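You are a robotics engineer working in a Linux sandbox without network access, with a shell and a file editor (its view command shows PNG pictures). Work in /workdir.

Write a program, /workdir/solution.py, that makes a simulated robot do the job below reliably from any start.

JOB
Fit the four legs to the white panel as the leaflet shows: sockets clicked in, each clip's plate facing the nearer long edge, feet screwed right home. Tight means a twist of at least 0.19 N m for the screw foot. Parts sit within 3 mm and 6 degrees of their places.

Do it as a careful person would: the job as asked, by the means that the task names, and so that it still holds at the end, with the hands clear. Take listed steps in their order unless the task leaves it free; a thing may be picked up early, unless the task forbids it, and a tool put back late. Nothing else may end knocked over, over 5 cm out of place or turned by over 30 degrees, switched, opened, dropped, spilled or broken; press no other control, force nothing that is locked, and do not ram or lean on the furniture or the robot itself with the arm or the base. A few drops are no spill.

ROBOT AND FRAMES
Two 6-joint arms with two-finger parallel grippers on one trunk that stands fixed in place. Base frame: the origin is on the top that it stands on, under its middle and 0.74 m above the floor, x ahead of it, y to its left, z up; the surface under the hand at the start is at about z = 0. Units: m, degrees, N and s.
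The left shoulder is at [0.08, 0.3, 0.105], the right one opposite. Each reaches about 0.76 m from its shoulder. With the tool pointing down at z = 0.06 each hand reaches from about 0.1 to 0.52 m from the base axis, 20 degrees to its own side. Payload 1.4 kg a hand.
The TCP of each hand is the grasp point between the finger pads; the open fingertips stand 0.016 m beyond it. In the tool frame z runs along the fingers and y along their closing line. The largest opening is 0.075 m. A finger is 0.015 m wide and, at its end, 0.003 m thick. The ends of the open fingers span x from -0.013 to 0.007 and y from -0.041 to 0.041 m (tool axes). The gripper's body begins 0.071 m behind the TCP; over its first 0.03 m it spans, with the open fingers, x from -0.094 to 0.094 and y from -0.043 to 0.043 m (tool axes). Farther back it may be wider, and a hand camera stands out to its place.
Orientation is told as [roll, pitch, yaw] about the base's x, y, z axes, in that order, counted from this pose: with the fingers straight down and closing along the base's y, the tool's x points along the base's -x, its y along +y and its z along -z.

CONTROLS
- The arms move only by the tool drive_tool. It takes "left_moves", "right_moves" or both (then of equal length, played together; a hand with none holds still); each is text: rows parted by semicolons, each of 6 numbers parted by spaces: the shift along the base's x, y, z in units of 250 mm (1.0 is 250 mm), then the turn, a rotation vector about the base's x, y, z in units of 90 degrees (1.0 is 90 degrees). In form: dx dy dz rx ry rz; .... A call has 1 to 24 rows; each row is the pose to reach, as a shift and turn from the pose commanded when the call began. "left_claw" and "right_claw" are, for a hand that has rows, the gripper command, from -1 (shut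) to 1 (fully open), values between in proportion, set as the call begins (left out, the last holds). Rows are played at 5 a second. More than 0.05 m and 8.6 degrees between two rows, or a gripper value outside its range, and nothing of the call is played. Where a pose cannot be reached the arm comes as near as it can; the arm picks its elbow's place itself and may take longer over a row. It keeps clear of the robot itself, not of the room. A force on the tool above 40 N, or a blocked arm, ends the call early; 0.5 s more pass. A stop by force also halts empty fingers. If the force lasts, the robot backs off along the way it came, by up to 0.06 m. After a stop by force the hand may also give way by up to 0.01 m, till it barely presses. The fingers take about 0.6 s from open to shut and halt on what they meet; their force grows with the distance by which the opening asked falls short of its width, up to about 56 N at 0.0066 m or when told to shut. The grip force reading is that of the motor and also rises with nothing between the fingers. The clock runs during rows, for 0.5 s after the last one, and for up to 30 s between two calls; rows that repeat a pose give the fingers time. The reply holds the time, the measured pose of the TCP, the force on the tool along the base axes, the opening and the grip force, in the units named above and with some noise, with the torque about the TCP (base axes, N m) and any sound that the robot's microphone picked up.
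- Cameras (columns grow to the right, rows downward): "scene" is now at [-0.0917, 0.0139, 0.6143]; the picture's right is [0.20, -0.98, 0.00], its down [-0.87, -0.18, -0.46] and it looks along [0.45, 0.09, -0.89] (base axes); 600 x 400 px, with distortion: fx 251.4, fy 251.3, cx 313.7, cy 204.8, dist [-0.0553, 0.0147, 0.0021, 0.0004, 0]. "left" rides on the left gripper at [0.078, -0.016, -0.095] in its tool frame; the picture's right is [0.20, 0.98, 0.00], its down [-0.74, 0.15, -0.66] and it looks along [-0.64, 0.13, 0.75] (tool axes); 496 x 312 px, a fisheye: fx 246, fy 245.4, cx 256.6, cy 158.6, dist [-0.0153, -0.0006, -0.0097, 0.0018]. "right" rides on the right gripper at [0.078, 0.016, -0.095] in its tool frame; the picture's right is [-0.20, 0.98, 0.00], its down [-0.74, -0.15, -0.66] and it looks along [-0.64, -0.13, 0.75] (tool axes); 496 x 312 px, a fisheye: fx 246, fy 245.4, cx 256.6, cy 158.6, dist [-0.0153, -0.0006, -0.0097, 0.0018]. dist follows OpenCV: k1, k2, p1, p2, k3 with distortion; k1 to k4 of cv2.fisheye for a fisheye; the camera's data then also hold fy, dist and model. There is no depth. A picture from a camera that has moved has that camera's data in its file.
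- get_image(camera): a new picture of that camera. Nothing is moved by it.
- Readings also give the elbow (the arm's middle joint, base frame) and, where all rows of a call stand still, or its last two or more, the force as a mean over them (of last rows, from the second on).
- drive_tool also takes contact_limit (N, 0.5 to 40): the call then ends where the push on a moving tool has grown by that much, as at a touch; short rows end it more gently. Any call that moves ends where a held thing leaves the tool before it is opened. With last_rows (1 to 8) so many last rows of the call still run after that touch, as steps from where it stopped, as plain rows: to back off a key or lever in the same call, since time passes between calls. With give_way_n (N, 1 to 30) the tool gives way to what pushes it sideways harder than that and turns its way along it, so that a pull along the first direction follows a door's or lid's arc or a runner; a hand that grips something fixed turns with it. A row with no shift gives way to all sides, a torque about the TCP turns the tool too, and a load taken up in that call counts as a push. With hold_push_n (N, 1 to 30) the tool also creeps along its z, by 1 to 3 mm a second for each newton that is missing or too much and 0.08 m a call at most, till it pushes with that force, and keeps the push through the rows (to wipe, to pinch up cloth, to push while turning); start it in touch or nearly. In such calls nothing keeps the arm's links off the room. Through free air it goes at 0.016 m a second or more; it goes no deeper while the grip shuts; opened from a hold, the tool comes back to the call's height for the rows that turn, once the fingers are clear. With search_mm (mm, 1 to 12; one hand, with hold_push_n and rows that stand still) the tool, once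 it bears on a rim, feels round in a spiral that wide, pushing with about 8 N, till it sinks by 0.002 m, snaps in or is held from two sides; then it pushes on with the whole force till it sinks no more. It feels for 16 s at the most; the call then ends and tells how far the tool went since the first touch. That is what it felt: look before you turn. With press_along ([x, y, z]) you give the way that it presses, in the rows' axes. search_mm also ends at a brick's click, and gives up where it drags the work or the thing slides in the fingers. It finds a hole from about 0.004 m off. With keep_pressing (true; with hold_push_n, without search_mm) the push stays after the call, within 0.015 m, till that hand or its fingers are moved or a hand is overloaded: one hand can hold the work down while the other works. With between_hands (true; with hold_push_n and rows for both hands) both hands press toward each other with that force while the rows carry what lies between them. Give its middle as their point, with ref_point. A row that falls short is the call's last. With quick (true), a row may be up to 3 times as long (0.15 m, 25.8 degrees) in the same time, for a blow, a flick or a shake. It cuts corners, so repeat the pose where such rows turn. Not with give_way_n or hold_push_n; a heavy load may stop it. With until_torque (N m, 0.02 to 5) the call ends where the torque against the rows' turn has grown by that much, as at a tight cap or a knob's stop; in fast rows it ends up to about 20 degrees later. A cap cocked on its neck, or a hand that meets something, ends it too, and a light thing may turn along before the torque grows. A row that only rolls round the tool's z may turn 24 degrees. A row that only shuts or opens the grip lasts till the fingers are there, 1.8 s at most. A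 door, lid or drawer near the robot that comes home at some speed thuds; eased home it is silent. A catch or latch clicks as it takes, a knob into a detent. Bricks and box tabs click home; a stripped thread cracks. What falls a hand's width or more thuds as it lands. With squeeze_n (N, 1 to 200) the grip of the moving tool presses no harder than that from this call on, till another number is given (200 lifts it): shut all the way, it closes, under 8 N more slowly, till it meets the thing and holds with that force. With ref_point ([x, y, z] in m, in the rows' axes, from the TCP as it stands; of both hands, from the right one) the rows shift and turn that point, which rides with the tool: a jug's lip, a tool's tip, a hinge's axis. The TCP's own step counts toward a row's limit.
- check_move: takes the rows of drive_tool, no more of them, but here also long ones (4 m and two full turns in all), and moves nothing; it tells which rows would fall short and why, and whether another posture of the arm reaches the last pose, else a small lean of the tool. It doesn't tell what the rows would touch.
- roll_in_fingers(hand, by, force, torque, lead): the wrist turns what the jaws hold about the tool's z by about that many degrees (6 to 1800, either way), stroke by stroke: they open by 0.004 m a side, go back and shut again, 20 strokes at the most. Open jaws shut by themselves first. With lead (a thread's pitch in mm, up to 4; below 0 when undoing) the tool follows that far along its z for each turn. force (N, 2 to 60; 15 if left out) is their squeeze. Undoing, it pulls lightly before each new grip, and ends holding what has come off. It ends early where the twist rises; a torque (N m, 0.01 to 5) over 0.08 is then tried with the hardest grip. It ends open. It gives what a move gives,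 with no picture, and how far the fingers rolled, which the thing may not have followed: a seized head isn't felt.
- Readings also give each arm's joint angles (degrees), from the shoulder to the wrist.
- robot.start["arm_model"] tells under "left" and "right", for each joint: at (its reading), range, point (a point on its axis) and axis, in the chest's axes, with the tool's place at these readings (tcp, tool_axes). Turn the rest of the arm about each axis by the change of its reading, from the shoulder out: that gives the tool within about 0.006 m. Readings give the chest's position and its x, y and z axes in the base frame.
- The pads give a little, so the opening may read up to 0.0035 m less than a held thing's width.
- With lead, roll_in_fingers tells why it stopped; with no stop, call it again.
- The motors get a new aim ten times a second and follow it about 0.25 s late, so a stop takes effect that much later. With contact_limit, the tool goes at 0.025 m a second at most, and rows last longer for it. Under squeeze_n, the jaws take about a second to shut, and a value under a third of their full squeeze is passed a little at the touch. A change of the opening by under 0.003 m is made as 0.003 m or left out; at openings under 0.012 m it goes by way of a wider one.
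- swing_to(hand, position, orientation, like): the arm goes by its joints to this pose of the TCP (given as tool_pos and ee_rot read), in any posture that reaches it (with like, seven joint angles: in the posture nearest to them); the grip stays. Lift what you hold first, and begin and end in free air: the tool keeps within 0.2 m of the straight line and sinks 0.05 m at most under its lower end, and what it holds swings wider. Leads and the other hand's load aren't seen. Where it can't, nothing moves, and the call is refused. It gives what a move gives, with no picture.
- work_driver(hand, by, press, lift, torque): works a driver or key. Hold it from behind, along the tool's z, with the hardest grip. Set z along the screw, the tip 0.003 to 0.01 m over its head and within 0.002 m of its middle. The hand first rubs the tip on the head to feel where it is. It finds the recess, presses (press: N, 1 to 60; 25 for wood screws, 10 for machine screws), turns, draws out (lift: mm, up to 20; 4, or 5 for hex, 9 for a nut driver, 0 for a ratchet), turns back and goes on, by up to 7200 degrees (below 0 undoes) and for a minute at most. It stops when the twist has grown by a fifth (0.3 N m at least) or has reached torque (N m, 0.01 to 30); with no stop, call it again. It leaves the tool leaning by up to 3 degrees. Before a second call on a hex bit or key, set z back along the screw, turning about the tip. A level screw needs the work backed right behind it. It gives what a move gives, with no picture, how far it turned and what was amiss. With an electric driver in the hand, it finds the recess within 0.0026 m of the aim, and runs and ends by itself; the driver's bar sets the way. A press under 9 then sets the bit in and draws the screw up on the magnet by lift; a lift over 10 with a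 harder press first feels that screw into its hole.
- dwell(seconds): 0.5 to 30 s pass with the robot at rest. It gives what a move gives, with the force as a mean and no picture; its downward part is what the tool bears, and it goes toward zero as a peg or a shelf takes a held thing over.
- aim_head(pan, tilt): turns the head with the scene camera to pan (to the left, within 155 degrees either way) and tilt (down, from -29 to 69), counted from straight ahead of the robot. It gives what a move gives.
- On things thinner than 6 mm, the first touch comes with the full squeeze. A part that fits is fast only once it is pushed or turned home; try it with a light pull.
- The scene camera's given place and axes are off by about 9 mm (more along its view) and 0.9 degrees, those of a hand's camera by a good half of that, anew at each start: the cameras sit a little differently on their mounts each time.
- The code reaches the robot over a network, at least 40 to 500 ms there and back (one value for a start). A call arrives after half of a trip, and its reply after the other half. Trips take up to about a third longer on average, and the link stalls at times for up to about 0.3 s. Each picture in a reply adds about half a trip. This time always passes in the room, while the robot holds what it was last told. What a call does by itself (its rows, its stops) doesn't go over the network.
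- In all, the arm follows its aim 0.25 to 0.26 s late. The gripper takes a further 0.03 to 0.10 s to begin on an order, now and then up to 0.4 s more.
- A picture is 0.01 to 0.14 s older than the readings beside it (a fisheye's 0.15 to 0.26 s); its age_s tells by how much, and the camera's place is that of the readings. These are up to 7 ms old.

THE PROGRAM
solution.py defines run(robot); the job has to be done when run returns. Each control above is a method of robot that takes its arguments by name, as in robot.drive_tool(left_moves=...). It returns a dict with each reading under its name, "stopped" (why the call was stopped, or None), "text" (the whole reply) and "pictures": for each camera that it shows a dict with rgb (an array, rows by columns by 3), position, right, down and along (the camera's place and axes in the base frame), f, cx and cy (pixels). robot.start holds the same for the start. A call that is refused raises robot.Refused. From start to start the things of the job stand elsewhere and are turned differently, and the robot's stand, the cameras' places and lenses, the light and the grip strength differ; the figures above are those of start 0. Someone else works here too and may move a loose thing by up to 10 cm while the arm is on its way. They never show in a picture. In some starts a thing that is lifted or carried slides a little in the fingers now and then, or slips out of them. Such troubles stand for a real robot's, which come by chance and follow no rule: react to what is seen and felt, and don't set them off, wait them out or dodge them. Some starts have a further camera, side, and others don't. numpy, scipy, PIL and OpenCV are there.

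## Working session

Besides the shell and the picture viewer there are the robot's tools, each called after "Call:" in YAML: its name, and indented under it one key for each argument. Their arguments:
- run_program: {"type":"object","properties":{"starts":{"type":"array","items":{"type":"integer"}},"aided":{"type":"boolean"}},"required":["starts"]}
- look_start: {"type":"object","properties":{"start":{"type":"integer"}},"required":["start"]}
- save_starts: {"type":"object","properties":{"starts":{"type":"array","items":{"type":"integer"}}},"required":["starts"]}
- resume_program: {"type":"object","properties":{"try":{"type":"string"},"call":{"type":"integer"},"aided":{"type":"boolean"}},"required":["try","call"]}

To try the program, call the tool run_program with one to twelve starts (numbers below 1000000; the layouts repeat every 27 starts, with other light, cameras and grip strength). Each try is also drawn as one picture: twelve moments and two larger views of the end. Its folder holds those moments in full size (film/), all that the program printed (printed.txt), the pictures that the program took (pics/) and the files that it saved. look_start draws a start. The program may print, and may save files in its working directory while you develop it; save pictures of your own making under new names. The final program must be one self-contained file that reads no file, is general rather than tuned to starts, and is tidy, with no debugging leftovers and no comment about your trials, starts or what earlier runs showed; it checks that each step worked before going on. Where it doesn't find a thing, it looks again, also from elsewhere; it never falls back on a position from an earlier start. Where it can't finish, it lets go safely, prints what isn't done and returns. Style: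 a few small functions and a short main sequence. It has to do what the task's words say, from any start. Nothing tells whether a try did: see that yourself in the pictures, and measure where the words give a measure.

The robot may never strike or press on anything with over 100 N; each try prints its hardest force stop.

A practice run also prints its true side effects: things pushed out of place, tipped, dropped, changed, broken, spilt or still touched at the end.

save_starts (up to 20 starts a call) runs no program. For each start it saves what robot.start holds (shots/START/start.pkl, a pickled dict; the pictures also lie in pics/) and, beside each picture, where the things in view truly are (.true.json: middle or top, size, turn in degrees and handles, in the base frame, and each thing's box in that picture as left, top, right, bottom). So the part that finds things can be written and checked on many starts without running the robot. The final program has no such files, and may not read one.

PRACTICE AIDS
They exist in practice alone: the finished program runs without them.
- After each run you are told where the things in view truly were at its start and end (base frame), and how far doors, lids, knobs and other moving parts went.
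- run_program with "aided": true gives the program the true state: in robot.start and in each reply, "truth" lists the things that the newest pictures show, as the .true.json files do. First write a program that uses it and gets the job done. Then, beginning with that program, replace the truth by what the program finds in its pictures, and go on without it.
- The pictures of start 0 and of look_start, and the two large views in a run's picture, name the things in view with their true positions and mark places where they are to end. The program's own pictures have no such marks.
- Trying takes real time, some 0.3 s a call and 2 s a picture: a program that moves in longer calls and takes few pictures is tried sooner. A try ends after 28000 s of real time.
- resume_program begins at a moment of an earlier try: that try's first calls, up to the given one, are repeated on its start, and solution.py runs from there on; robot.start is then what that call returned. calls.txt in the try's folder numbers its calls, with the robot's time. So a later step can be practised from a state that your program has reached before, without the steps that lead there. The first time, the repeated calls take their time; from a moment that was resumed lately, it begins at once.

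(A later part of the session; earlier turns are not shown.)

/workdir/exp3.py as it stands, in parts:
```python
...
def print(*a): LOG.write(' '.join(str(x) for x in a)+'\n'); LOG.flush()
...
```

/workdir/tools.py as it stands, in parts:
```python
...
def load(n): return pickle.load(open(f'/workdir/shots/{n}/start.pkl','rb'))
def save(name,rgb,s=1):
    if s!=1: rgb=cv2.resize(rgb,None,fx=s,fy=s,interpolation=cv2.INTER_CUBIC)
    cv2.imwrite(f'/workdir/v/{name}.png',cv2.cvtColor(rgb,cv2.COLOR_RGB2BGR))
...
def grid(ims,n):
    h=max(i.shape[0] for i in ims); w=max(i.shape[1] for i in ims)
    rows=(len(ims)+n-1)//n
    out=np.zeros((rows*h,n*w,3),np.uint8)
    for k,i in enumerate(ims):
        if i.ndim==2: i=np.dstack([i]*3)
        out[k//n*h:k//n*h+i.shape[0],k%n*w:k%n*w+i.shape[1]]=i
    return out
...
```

```bash
cd /workdir; ls -la; cat lib0.py; cat bot0.py; cat tools.py
```

```text
total 744
drwxr-xr-x  7 agent agent   4096 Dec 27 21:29 .
drwxr-xr-x 22 root  root    4096 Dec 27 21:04 ..
-rw-r--r--  1 agent agent   1216 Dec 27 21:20 an1.py
-rw-r--r--  1 agent agent   1500 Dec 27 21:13 bot0.py
-rw-r--r--  1 agent agent   3862 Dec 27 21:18 cal1.py
-rw-r--r--  1 agent agent   2938 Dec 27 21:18 cal2.py
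-rw-r--r--  1 agent agent   1811 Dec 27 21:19 cal3.py
-rw-r--r--  1 agent agent   2340 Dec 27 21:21 cal4.py
-rw-r--r--  1 agent agent 161515 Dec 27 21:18 cal_0.pkl
-rw-r--r--  1 agent agent 239064 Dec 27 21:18 cal_26.pkl
-rw-r--r--  1 agent agent 258624 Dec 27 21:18 cal_8.pkl
-rw-r--r--  1 agent agent   2108 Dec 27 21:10 exp1.py
-rw-r--r--  1 agent agent   1654 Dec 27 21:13 exp2.py
-rw-r--r--  1 agent agent   2617 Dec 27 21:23 exp3.py
-rw-r--r--  1 agent agent   1977 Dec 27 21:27 geo1.py
-rw-r--r--  1 agent agent    819 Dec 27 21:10 kin0.py
-rw-r--r--  1 agent agent   3231 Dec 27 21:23 lib0.py
drwxr-xr-x  2 agent agent   4096 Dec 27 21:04 pics
drwxr-xr-x  8 agent agent   4096 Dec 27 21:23 runs
drwxr-xr-x 32 agent agent   4096 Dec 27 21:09 shots
-rw-r--r--  1 agent agent   7348 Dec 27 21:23 solution.py
drwxr-xr-x  3 agent agent   4096 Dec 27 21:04 start0
-rw-r--r--  1 agent agent   1508 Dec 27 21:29 tip1.py
-rw-r--r--  1 agent agent   1054 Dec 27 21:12 tools.py
drwxr-xr-x  2 agent agent   4096 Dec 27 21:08 v
import numpy as np, cv2, pickle, time, os
from scipy.spatial.transform import Rotation as Rot
np.set_printoptions(precision=4,suppress=True,linewidth=170)
DOWN=np.diag([-1.,1,-1])
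def rv(v): return Rot.from_rotvec(np.radians(v)).as_matrix()
def rot_of(rpy): return Rot.from_euler('xyz',rpy,degrees=True).as_matrix()@DOWN
def rpy_of(R): return Rot.from_matrix(R@DOWN).as_euler('xyz',degrees=True)
def orient(yaw,tilt=0,roll=0): return rv([0,0,yaw])@rv([0,-tilt,0])@rv([roll,0,0])@DOWN
SIDE={'left':1,'right':-1}
LIM=np.array([[-148,148],[-88,118],[2,175],[-88,88],[-88,88],[-118,118]])
def ik(hand,p,R):
    w=np.asarray(p)-R@[0.044,0,0.1663]-[0.06,0.3*SIDE[hand],0.105]
    a=np.arctan2(w[1],w[0])
    th,b,c=Rot.from_matrix(rv([0,0,-np.degrees(a)])@R).as_euler('YXZ')
    th%=2*np.pi
    x=np.hypot(w[0],w[1])-0.02-0.074*np.sin(th); z=w[2]-0.074*np.cos(th)
    l1,l2=0.264,0.2522
    k=(x*x+z*z-l1*l1-l2*l2)/(2*l1*l2)
    if abs(k)>1: return None
    e=np.arccos(k)
    q2=np.arctan2(x,z)-np.arctan2(l2*np.sin(e),l1+l2*np.cos(e)); q4=e+np.arctan2(0.06,0.245)
    return np.degrees([a,q2,q4,th-q2-q4,b,c])
def margin(hand,p,R):
    q=ik(hand,p,R)
    return -99 if q is None else min((q-LIM[:,0]).min(),(LIM[:,1]-q).min())
def bend(pic,x):
    """image radius (in focal lengths) of a ray at angle x from the axis"""
    k=pic['dist']
    if pic['model']=='fisheye': return x*(1+k[0]*x**2+k[1]*x**4+k[2]*x**6+k[3]*x**8)
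def axes(pic): return np.array([pic['right'],pic['down'],pic['along']]).T
def project_c(pic,c):
    c=np.asarray(c,float); k=pic['dist']
    if pic['model']=='fisheye':
        r=np.hypot(c[...,0],c[...,1])+1e-12; t=np.minimum(np.arctan2(r,c[...,2]),1.5); t2=t*t
        s=t*(1+t2*(k[0]+t2*(k[1]+t2*(k[2]+t2*k[3]))))/r
        x,y=c[...,0]*s,c[...,1]*s
    else:
        z=np.maximum(c[...,2],1e-3); a,b=c[...,0]/z,c[...,1]/z; r2=a*a+b*b; s=1+r2*(k[0]+r2*(k[1]+r2*k[4]))
        x=a*s+2*k[2]*a*b+k[3]*(r2+2*a*a); y=b*s+k[2]*(r2+2*b*b)+2*k[3]*a*b
    return np.stack([pic['cx']+pic['f']*x,pic['cy']+pic['fy']*y],-1)
def project(pic,P): return project_c(pic,(np.asarray(P)-pic['position'])@axes(pic))
def rays_c(pic,uv):
    uv=np.asarray(uv,float); K=np.array([[pic['f'],0,pic['cx']],[0,pic['fy'],pic['cy']],[0,0,1]])
    q=uv.reshape(-1,1,2); d=np.array(pic['dist'],float)
    n=cv2.fisheye.undistortPoints(q,K,d) if pic['model']=='fisheye' else cv2.undistortPoints(q,K,d)
    v=np.c_[n.reshape(-1,2),np.ones(len(q))]
    return (v/np.linalg.norm(v,axis=1)[:,None]).reshape(uv.shape[:-1]+(3,))
def on_plane(pic,uv,z):
    d=rays_c(pic,uv)@axes(pic).T
    return pic['position']+d*((z-pic['position'][2])/d[...,2])[...,None]
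def top_view(pic,z,x0,x1,y0,y1,res):
    X,Y=np.meshgrid(np.arange(x1,x0,-res),np.arange(y1,y0,-res),indexing='ij')
    uv=project(pic,np.dstack([X,Y,X*0+z])).astype(np.float32)
    return cv2.remap(pic['rgb'],uv[...,0],uv[...,1],cv2.INTER_CUBIC)
PTS=np.array([[0,0,0],[0.02,0,0],[0.02,0,0.264],[-0.04,0,0.509],[-0.04,0,0.583],[-0.04,0,0.583]])
AX=np.array([[0,0,1.],[0,1,0],[0,1,0],[0,1,0],[1,0,0],[0,0,1]])
def fk(hand,q):
    R=np.eye(3); t=np.array([0.06,0.3*SIDE[hand],0.105])
    for p,a,x in zip(PTS,AX,q):
        Q=rv(a*x); t=t+R@(p-Q@p); R=R@Q
    return t+R@[0.004,0,0.7493],R
class Bot:
    def __init__(s,robot): s.r=robot; s.last=robot.start; s.log=[]; s.pics=[]; s.keep(robot.start,'start',{})
    def keep(s,r,name,a): s.log.append((name,a,{k:v for k,v in r.items() if k!='pictures'}))
    def call(s,name,**a):
        r=getattr(s.r,name)(**a); s.keep(r,name,a)
        if 'left_tool_pos' in r: s.last=r
        return r
    def pose(s,h): return np.array(s.last[h+'_tool_pos']),rot_of(s.last[h+'_ee_rot'])
    def shift(s,h,d,w=(0,0,0),claw=None,step=0.04,hold=0,turn=8,**kw):
        d=np.asarray(d,float); w=np.asarray(w,float)
        n=min(int(max(np.linalg.norm(d)/step,np.linalg.norm(w)/turn))+1,24-hold)
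        rows='; '.join(' '.join('%.5f'%v for v in np.r_[d/0.25,w/90]*min(k,n)/n) for k in range(1,n+1+hold))
        a={h+'_moves':rows}
        if claw is not None: a[h+'_claw']=claw
        return s.call('drive_tool',**a,**kw)
    def move(s,h,p,R,**kw):
        p0,R0=s.pose(h)
        r=s.shift(h,np.asarray(p)-p0,Rot.from_matrix(R@R0.T).as_rotvec(degrees=True),**kw)
        p1,R1=s.pose(h)
        print(h,'to',np.asarray(p),'err',(p1-p)*1000,Rot.from_matrix(R1@R.T).as_rotvec(degrees=True),s.last['stopped'],'marg %.0f'%margin(h,p,R))
        return r
    def look(s,h,tag=''):
        r=s.r.get_image(camera=h); pic=r['pictures'][h]
        s.pics.append(dict(pic,hand=h,tag=tag,reading={k:v for k,v in s.last.items() if k!='pictures'},truth=r.get('truth')))
        return s.pics[-1]
    def dump(s): pickle.dump((s.log,s.pics),open('log.pkl','wb'))
import pickle, cv2, numpy as np, json
def load(n): return pickle.load(open(f'/workdir/shots/{n}/start.pkl','rb'))
def save(name,rgb,s=1):
    if s!=1: rgb=cv2.resize(rgb,None,fx=s,fy=s,interpolation=cv2.INTER_CUBIC)
    cv2.imwrite(f'/workdir/v/{name}.png',cv2.cvtColor(rgb,cv2.COLOR_RGB2BGR))
def rd(p): return cv2.cvtColor(cv2.imread(p),cv2.COLOR_BGR2RGB)
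def grid(ims,n):
    h=max(i.shape[0] for i in ims); w=max(i.shape[1] for i in ims)
    rows=(len(ims)+n-1)//n
    out=np.zeros((rows*h,n*w,3),np.uint8)
    for k,i in enumerate(ims):
        if i.ndim==2: i=np.dstack([i]*3)
        out[k//n*h:k//n*h+i.shape[0],k%n*w:k%n*w+i.shape[1]]=i
    return out
def truth(n):
    out={}
    for c in ('scene','left','right'):
        for t in json.load(open(f'/workdir/shots/{n}/pics/000_{c}.true.json'))['things']:
            out[(t['name'],tuple(t['centre']))]=t
    return list(out.values())
def lpic(path):
    p=json.load(open(path+'.json')); p={k:(np.array(v) if isinstance(v,list) else v) for k,v in p.items()}; p['rgb']=rd(path+'.png'); return p
```

```bash
cd /workdir; cat cal1.py; cat cal2.py; cat cal4.py; cat tip1.py; cat exp3.py
```

```text
from lib0 import *
from tools import *
from scipy.optimize import least_squares
from scipy import ndimage as ndi
import sys
ZP=0.018
C=np.array([0.35,0.15,ZP]); H=C+np.array([[.07,.1,0],[.07,-.1,0],[-.07,.1,0],[-.07,-.1,0]])
def blobs(p):
    b=p['rgb'][...,2].astype(np.float32); r=p['rgb'][...,0].astype(np.float32)
    cl=cv2.morphologyEx(cv2.GaussianBlur(b,(0,0),0.8),cv2.MORPH_CLOSE,cv2.getStructuringElement(cv2.MORPH_ELLIPSE,(29,29)))
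    m=(b<0.72*cl).astype(np.uint8)
    n,lab,st,ce=cv2.connectedComponentsWithStats(m); out=[]
    for i in range(1,n):
        if not 12<st[i,4]<600 or st[i,4]<0.55*st[i,2]*st[i,3]: continue
        if st[i,0]<1 or st[i,1]<1: continue
        ring=(cv2.dilate((lab==i).astype(np.uint8),np.ones((11,11)))>0)&~(cv2.dilate((lab==i).astype(np.uint8),np.ones((5,5)))>0)
        if b[ring].std()/b[ring].mean()>0.06 or b[ring].mean()/r[ring].mean()<0.8: continue
        out.append(ce[i])
    return np.array(out).reshape(-1,2)
def moved(p,x):
    R=Rot.from_rotvec(x[3:]).as_matrix()
    return dict(p,position=p['position']+x[:3],**{k:R@p[k] for k in ('right','down','along')})
def samp(g,uv): return ndi.map_coordinates(g,[uv[...,1],uv[...,0]],order=1,mode='nearest')
def model():
    P=[];N=[];K=[]
    a=np.linspace(0,2*np.pi,16,endpoint=False); u=np.c_[np.cos(a),np.sin(a),a*0]
    for h in H: P+=list(h+0.0062*u); N+=list(-u); K+=[0]*16
    for s in (1,-1):
        for y in np.linspace(-0.14,0.14,29): P.append(C+[s*0.12,y,0]); N.append([s,0,0]); K.append(1)
        for x in np.linspace(-0.11,0.11,23):
            if abs(x)>0.025: P.append(C+[x,s*0.15,0]); N.append([0,s,0]); K.append(2)
    return np.array(P),np.array(N,float),np.array(K)
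P,N,K=model()
def hits(p,reach):
    g=cv2.GaussianBlur(p['rgb'][...,2].astype(np.float32),(0,0),0.7)
    uv=project(p,P); t=project(p,P+1e-4*np.cross(N,[0,0,1]))-uv; n=np.c_[t[:,1],-t[:,0]]; n/=np.linalg.norm(n,axis=1)[:,None]
    n*=np.sign(((project(p,P+1e-4*N)-uv)*n).sum(1))[:,None]
    s=np.arange(-reach-1,reach+1.01,0.5); v=samp(g,uv[:,None]+s[None,:,None]*n[:,None])
    d=v[:,:-2]-v[:,2:]; k=d[:,1:-1].argmax(1)+1; i=np.arange(len(k))
    a,b,c=d[i,k-1],d[i,k],d[i,k+1]; off=s[k+1]+0.5*np.clip(0.5*(a-c)/(a-2*b+c-1e-9),-1,1)
    ok=(b>8)&(uv>3).all(1)&(uv<[492,308]).all(1)&((K!=1)|(((p['position']-P)*N).sum(1)<0))
    return ok,uv+off[:,None]*n,n
def fit(p):
    B=blobs(p); uv=project(p,H)
    if len(B)<3: return
    best=None
    for b in B:
        for u in uv:
            if np.linalg.norm(b-u)>45: continue
            D=np.linalg.norm((uv+b-u)[:,None]-B[None],axis=2); sc=np.minimum(D.min(1),20).sum()+0.1*np.linalg.norm(b-u)
            if best is None or sc<best[0]: best=(sc,D.min(1)<20,D.argmin(1))
    if best is None or best[1].sum()<3: return
    ok,j=best[1:]
    x=least_squares(lambda x:np.r_[(project(moved(p,x),H[ok])-B[j[ok]]).ravel(),x/[.02,.02,.02,.1,.1,.1]],np.zeros(6)).x
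    for reach in (5,3,2):
        o,q,n=hits(moved(p,x),reach)
        if o.sum()<50: return
        r=least_squares(lambda x:((project(moved(p,x),P[o])-q[o])*n[o]).sum(1),x,loss='cauchy',f_scale=0.4,x_scale=0.01); x=r.x
    cov=np.linalg.inv(r.jac.T@r.jac)*0.3**2
    return x,np.median(abs(r.fun)),o.sum(),np.sqrt(np.diag(cov)),[np.median(r.fun[K[o]==k]) if (K[o]==k).any() else 0 for k in range(3)]
if __name__=='__main__':
  for n in (0,8,26):
    log,pics=pickle.load(open(f'runs/005_start{n}/log.pkl','rb')); out=[]
    for k,p in enumerate(pics):
        f=fit(p)
        if f is None: continue
        if f[1]<0.35: out.append((k,p['hand'],p['reading'],{k:v for k,v in p.items() if k not in('rgb','truth')},f[0],f[3]))
        if n==0: print(k,p['hand'][0],np.round(f[0][:3]*1000,1),np.round(np.degrees(f[0][3:]),1),'%.2f %d'%f[1:3],np.round(f[3]*[1e3,1e3,1e3,57,57,57],2),np.round(f[4],2))
    print(n,len(out)); pickle.dump(out,open(f'cal_{n}.pkl','wb'))
from lib0 import *
from tools import *
from scipy.optimize import least_squares
from cal1 import moved
PTS=np.array([[0,0,0],[0.02,0,0],[0.02,0,0.264],[-0.04,0,0.509],[-0.04,0,0.583],[-0.04,0,0.583]])
AX=np.array([[0,0,1.],[0,1,0],[0,1,0],[0,1,0],[1,0,0],[0,0,1]])
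def fk(hand,q,full=False):
    R=np.eye(3); t=np.array([0.06,0.3*SIDE[hand],0.105]); J=[];Fr=[]
    for p,a,x in zip(PTS,AX,q):
        J.append((t+R@p,R@a)); Q=rv(a*x); t=t+R@(p-Q@p); R=R@Q; Fr.append((t,R))
    p=t+R@[0.004,0,0.7493]
    return (p,R,J,Fr) if full else (p,R)
def jq(hand,r):
    q=np.array(r[hand+'_joint angles'])[[0,1,3,4,5,6]]; s=SIDE[hand]
    return np.array([-s*q[0],q[1],q[2],q[3],-s*(q[4]-90),-s*q[5]])
COM=np.array([[0,0,0],[0.02,0,0.13],[-0.03,0,0.39],[-0.04,0,0.56],[-0.04,0,0.6],[-0.02,0,0.66]]); M=np.array([0,1.4,1.0,0.45,0.4,0.7])
def grav(hand,q):
    p,R,J,Fr=fk(hand,q,True); c=[t+R@x for (t,R),x in zip(Fr,COM)]
    return np.array([sum(np.cross(c[k]-J[i][0],[0,0,-9.81*M[k]])@J[i][1] for k in range(i,6)) for i in range(6)])
if __name__=='__main__':
  for n in (0,8,26):
    D=pickle.load(open(f'cal_{n}.pkl','rb'))
    log,pics=pickle.load(open(f'runs/005_start{n}/log.pkl','rb'))
    for h in SIDE:
        d=[x for x in D if x[1]==h]
        Q=np.array([jq(h,x[2]) for x in d])
        Qp=np.array([jq(h,pics[x[0]-1]['reading']) for x in d]); sg=np.sign(Q-Qp)
        e=np.array([fk(h,q)[0]-x[2][h+'_tool_pos'] for q,x in zip(Q,d)])
        loc=np.array([(x[3]['position']-x[2][h+'_tool_pos'])@rot_of(x[2][h+'_ee_rot']) for x in d])
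        Rl=Rot.from_matrix([rot_of(x[2][h+'_ee_rot']).T@axes(x[3]) for x in d]); Rm=Rl.mean()
        print(n,h,len(d),'fk',e.mean(0)*1e3,e.std(0)*1e3,'cam',loc.mean(0)*1e3,loc.std(0)*1e3,(Rl*Rm.inv()).as_rotvec(degrees=True).std(0))
        G=np.array([grav(h,q) for q in Q])
        T=[moved(x[3],x[4]) for x in d]; S=np.array([x[5] for x in d])+[3e-4]*3+[0]*3 if 0 else np.array([x[5] for x in d])+np.array([3e-4]*3+[1e-3]*3)
        for name,use in (('off',[1]*12+[0]*12+[0]*3),('off+g',[1]*12+[1]*6+[0]*6+[0]*3),('off+g+b',[1]*24+[0]*3),('all+panel',[1]*27)):
            use=np.array(use)
            def res(x,raw=False):
                x=x*use; out=[]
                for q,g,s,t in zip(Q,G,sg,T):
                    p,R=fk(h,q+x[:6]+x[12:18]*g+x[18:24]*s)
                    cp=p+R@(loc.mean(0)+x[6:9]/1e3); cR=R@rv(x[9:12])@Rm.as_matrix()
                    out.append(np.r_[cp-t['position']-x[24:]/1e3,Rot.from_matrix(cR@axes(t).T).as_rotvec()])
                out=np.array(out)
                return out if raw else np.r_[(out/S).ravel(),x/np.r_[[3]*6,[5]*3,[.5]*3,[1]*6,[1]*6,[3]*3]]
            r=least_squares(res,np.zeros(27),loss='soft_l1'); x=r.x*use; o=res(x,True)
            print('  %-9s'%name,np.round(np.sqrt((o**2).mean(0))*[1e3,1e3,1e3,57,57,57],2),'q',np.round(x[:6],1),'cam',np.round(x[6:12],1),'g',np.round(x[13:18],2),'b',np.round(x[18:24],2),np.round(x[24:],1))
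# bundle adjustment with full information per picture
from cal2 import *
import cal1
from cal1 import C,H,hits
def gn(res,x,it=8,eps=1e-3):
    for _ in range(it):
        r=res(x); J=np.array([(res(x+eps*e)-r)/eps for e in np.eye(len(x))]).T
        w=1/np.sqrt(1+(r/2)**2); x=x-np.linalg.lstsq(J*w[:,None],r*w,rcond=None)[0]
    return x,np.sqrt(np.diag(np.linalg.inv((J*w[:,None]).T@(J*w[:,None]))))
for n in (0,8,26):
    D=pickle.load(open(f'cal_{n}.pkl','rb'))
    log,pics=pickle.load(open(f'runs/005_start{n}/log.pkl','rb'))
    obs=[]
    for k,h,rd_,meta,x,sd in D:
        p=moved(pics[k],x); o,q,nn=hits(p,2); e=((project(p,cal1.P)-q)*nn).sum(1); o&=abs(e)<1.2
        Q=ik(h,np.array(rd_[h+'_tool_pos']),rot_of(rd_[h+'_ee_rot'])); Qp=jq(h,pics[k-1]['reading'])
        obs.append((h,Q,np.sign(Q-Qp),grav(h,Q),meta,o,q[o],nn[o],fk(h,Q)))
    for name,use,gl in (('off',[1]*12+[0]*12,[1,1,0,1,1,1,1,1,1,0,1]),('off+b',[1]*12+[0]*6+[1]*6,[1,1,0,1,1,1,1,1,1,0,1]),('off+g+b',[1]*24,[1,1,0,1,1,1,1,1,1,0,1]),('off+g+b+f+z',[1]*24,[1]*11)):
        use=np.array(use*2+gl)>0; pri=np.r_[([3]*6+[5]*3+[.5]*3+[.3]*6+[.3]*6)*2,[100]*11]
        def res(y,raw=False):
            X=np.zeros(len(use)); X[use]=y; out=[]; Rz=rv([0,0,X[51]])
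            P=cal1.P-C; N=cal1.N; K=cal1.K
            P=P-N*(K==0)[:,None]*X[52]/1e3+(K==1)[:,None]*N*X[53]/1e3+(K==2)[:,None]*N*X[54]/1e3+(K==0)[:,None]*np.sign(P)*[X[55],X[56],0]/1e3
            P=P@Rz.T+C+X[48:51]/1e3
            for h,q,s,g,pic,o,uv,nn,(p0,R0) in obs:
                x=X[:24] if h=='left' else X[24:48]
                p,R=fk(h,q+x[:6]+x[12:18]*g+x[18:24]*s)
                cp=p+R@(R0.T@(pic['position']-p0)+x[6:9]/1e3); cR=R@rv(x[9:12])@R0.T@axes(pic)
                out.append(((project_c(dict(pic,f=pic['f']*(1+X[57]/100),fy=pic['fy']*(1+X[57]/100)),(P[o]-cp)@cR)-uv)*nn).sum(1)-X[58])
            return out if raw else np.r_[np.concatenate(out)/0.5,y/pri[use]]
        y,sd=gn(res,np.zeros(use.sum()),5); X=np.zeros(len(use)); X[use]=y; o=res(y,True)
        print(n,name,'panel',np.round(X[48:],2))
        for h,x in (('left',X[:24]),('right',X[24:48])):
            print('   ',h[0],'rms %.2f'%np.sqrt(np.mean(np.concatenate([a for a,b in zip(o,obs) if b[0]==h])**2)),'q',np.round(x[:6],1),'cam',np.round(x[6:12],1),'g',np.round(x[13:18],2),'b',np.round(x[18:24],2))
from lib0 import *
from tools import *
from scipy import ndimage as ndi
from scipy.optimize import least_squares
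def tip(g,guess):
    x0,y0=np.int32(guess)-[35,35]; a=cv2.resize(g[y0:y0+90,x0:x0+70].astype(np.float32),None,fx=4,fy=4,interpolation=cv2.INTER_CUBIC)
    lo,hi=np.percentile(a,15),np.percentile(a[:200],60)
    lab,n=ndi.label(a<(lo+hi)/2); k=np.bincount(lab[-1][lab[-1]>0]).argmax(); v,u=np.nonzero(lab==k)
    top=v.min(); return np.array([u[v<top+8].mean(),top-0.5])/4-0.375+[x0,y0], (v<top+40).sum()/16
NOM={'left':np.array([0.078,-0.016,-0.095]),'right':np.array([0.078,0.016,-0.095])}
res={}
for h in SIDE:
    out=[]
    for n in list(range(29))+[54]:
        s=load(n); p=s['pictures'][h]; t=np.array(s[h+'_tool_pos']); R=rot_of(s[h+'_ee_rot'])
        g=project(p,t+np.array([[0.005,-0.0385,0.017],[0.005,0.0385,0.017]])@R.T)
        (a,na),(b,nb)=tip(p['rgb'][...,0],g[0]),tip(p['rgb'][...,0],g[1])
        if max(na,nb)>85 or min(na,nb)<30: continue
        d=rays_c(p,np.array([a,b]))@axes(p).T@R; c=(p['position']-t)@R
        r=least_squares(lambda x:np.r_[np.cross(x+[0,-0.0385,0]-c,d[0]),np.cross(x+[0,0.0385,0]-c,d[1])]*1e3,np.zeros(3))
        out.append(np.r_[r.x*1e3,np.linalg.norm(r.fun),c*1e3,na,nb])
    out=np.array(out); print(h,len(out),'mean',out.mean(0),'\n sd',out.std(0),'\n',np.median(out,0))
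    s=load(0);p=s['pictures'][h]; print(Rot.from_matrix([rot_of(load(n)[h+'_ee_rot']).T@axes(load(n)['pictures'][h]) for n in range(27)]).mean().as_rotvec(degrees=True))
LOG=open('log.txt','w')
def print(*a): LOG.write(' '.join(str(x) for x in a)+'\n'); LOG.flush()
W=np.array([.2,.35,.5,.3,.3,.3])
def run(robot):
    b=Bot(robot); rng=np.random.default_rng(1); h='left'
    try:
        cmd=ik(h,*b.pose(h))
        def to(q,hold=0):
            nonlocal cmd
            p0,R0=fk(h,cmd); p,R=fk(h,q); b.shift(h,p-p0,Rot.from_matrix(R@R0.T).as_rotvec(degrees=True),hold=hold); cmd=q.copy()
        for trial in range(12):
            while True:
                p=rng.uniform([0.25,0.0,0.13],[0.42,0.3,0.16]); R=orient(np.degrees(np.arctan2(p[1]-0.3,p[0]-0.06)),rng.uniform(15,30))
                if margin(h,p,R)>4: break
            qt=ik(h,p,R); to(ik(h,p+[0,0,0.02],R)); out=[]
            prev=None
            for it in range(8):
                q=ik(h,*b.pose(h)); e=qt-q; s=np.sign(e)*(abs(e)>0.06); lead=cmd-q
                if it==0: new=qt+s*W*0.7
                elif trial%3==0: new=cmd+e
                elif trial%3==1: new=cmd+s*(abs(e)+np.maximum(0,0.6*W-s*lead))
                else: new=cmd+s*(abs(e)*0.8+np.maximum(0,0.3*W-s*lead)+0.08*(abs(q-prev)<0.05))
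                prev=q; to(new); out.append(np.linalg.norm(b.pose(h)[0]-p)*1000)
                if trial<3: print('   ',np.round(cmd-qt,2),np.round(ik(h,*b.pose(h))-qt,2))
            b.call('dwell',seconds=3)
            print(trial%3,np.round(out,1),np.round((b.pose(h)[0]-p)*1000,1))
        # hand seen by the other hand
        b.move('right',[0.33,-0.13,0.2],orient(90,45))
        for yaw,tilt,claw in ((0,20,1),(0,20,-1),(-90,20,1),(-135,20,1),(60,20,1)):
            b.move('left',[0.33,0.1,0.14],orient(yaw,tilt),claw=claw,hold=3); b.look('right','hand')
            b.move('right',[0.33,-0.10,0.17],orient(90,60)); b.look('right','hand')
            b.move('right',[0.33,-0.13,0.2],orient(90,45))
        b.move('right',[0.33,-0.2,0.17],orient(20,25))
        b.move('left',[0.35,0.15,0.14],orient(0,25),claw=1)
        b.move('left',[0.50,0.15,0.10],orient(0,40)); b.look('left','leaflet')
        b.move('left',[0.55,0.14,0.10],orient(0,45)); b.look('left','leaflet')
        b.move('left',[0.35,0.25,0.16],orient(0,25))
        b.move('right',[0.27,-0.17,0.15],orient(20,10))
        for yaw,tilt in ((0,0),(45,10),(90,10),(-60,10),(0,35)):
            R=orient(yaw,tilt); b.move('right',np.array([0.259,-0.17,0.035])-R@[0.012,0,0.045],R); b.look('right','clip')
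        for yaw,tilt in ((0,0),(60,30),(100,40)):
            R=orient(yaw,tilt); b.move('right',[0.2,-0.17,0.1],R); b.move('right',np.array([0.174,-0.183,0.03])-R@[0.012,0,0.055],R); b.look('right','foot')
    finally: b.dump()
```

View /workdir/start0/pics/000_scene.png

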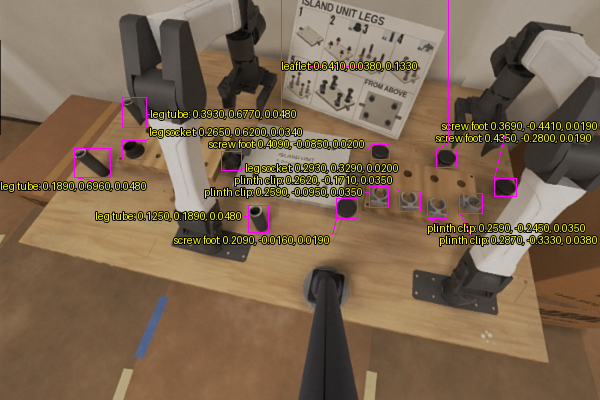

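```bash
cd /workdir; ls v runs runs/006_start8 runs/006_start8/pics; python -c "
from tools import *
log,pics=pickle.load(open('runs/006_start8/log.pkl','rb'))
print([(i,p['tag']) for i,p in enumerate(pics)])
save('a',grid([pics[i]['rgb'] for i in (10,11,12,13,16,17,18,19,0)],3))
save('b',grid([load(n)['pictures'][c]['rgb'] for n in (1,5,13) for c in ('left','scene','right')],3))
"
```

```text
runs:
002_start1
004_start0
005_start0
005_start26
005_start8
006_start8

runs/006_start8:
calls.txt
film
film.png
log.pkl
log.txt
pics
printed.txt
solution.py

runs/006_start8/pics:
000_left.json
000_left.png
000_right.json
000_right.png
000_scene.json
000_scene.png
148_right.json
148_right.png
150_right.json
150_right.png
154_right.json
154_right.png
156_right.json
156_right.png
159_right.json
159_right.png
162_right.json
162_right.png
165_right.json
165_right.png
167_right.json
167_right.png
171_right.json
171_right.png
173_right.json
173_right.png
179_left.json
179_left.png
181_left.json
181_left.png
185_right.json
185_right.png
188_right.json
188_right.png
190_right.json
190_right.png
192_right.json
192_right.png
194_right.json
194_right.png
198_right.json
198_right.png
201_right.json
201_right.png
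204_right.json
204_right.png

v:
a.png
b.png
[(0, 'hand'), (1, 'hand'), (2, 'hand'), (3, 'hand'), (4, 'hand'), (5, 'hand'), (6, 'hand'), (7, 'hand'), (8, 'hand'), (9, 'hand'), (10, 'leaflet'), (11, 'leaflet'), (12, 'clip'), (13, 'clip'), (14, 'clip'), (15, 'clip'), (16, 'clip'), (17, 'foot'), (18, 'foot'), (19, 'foot')]
```

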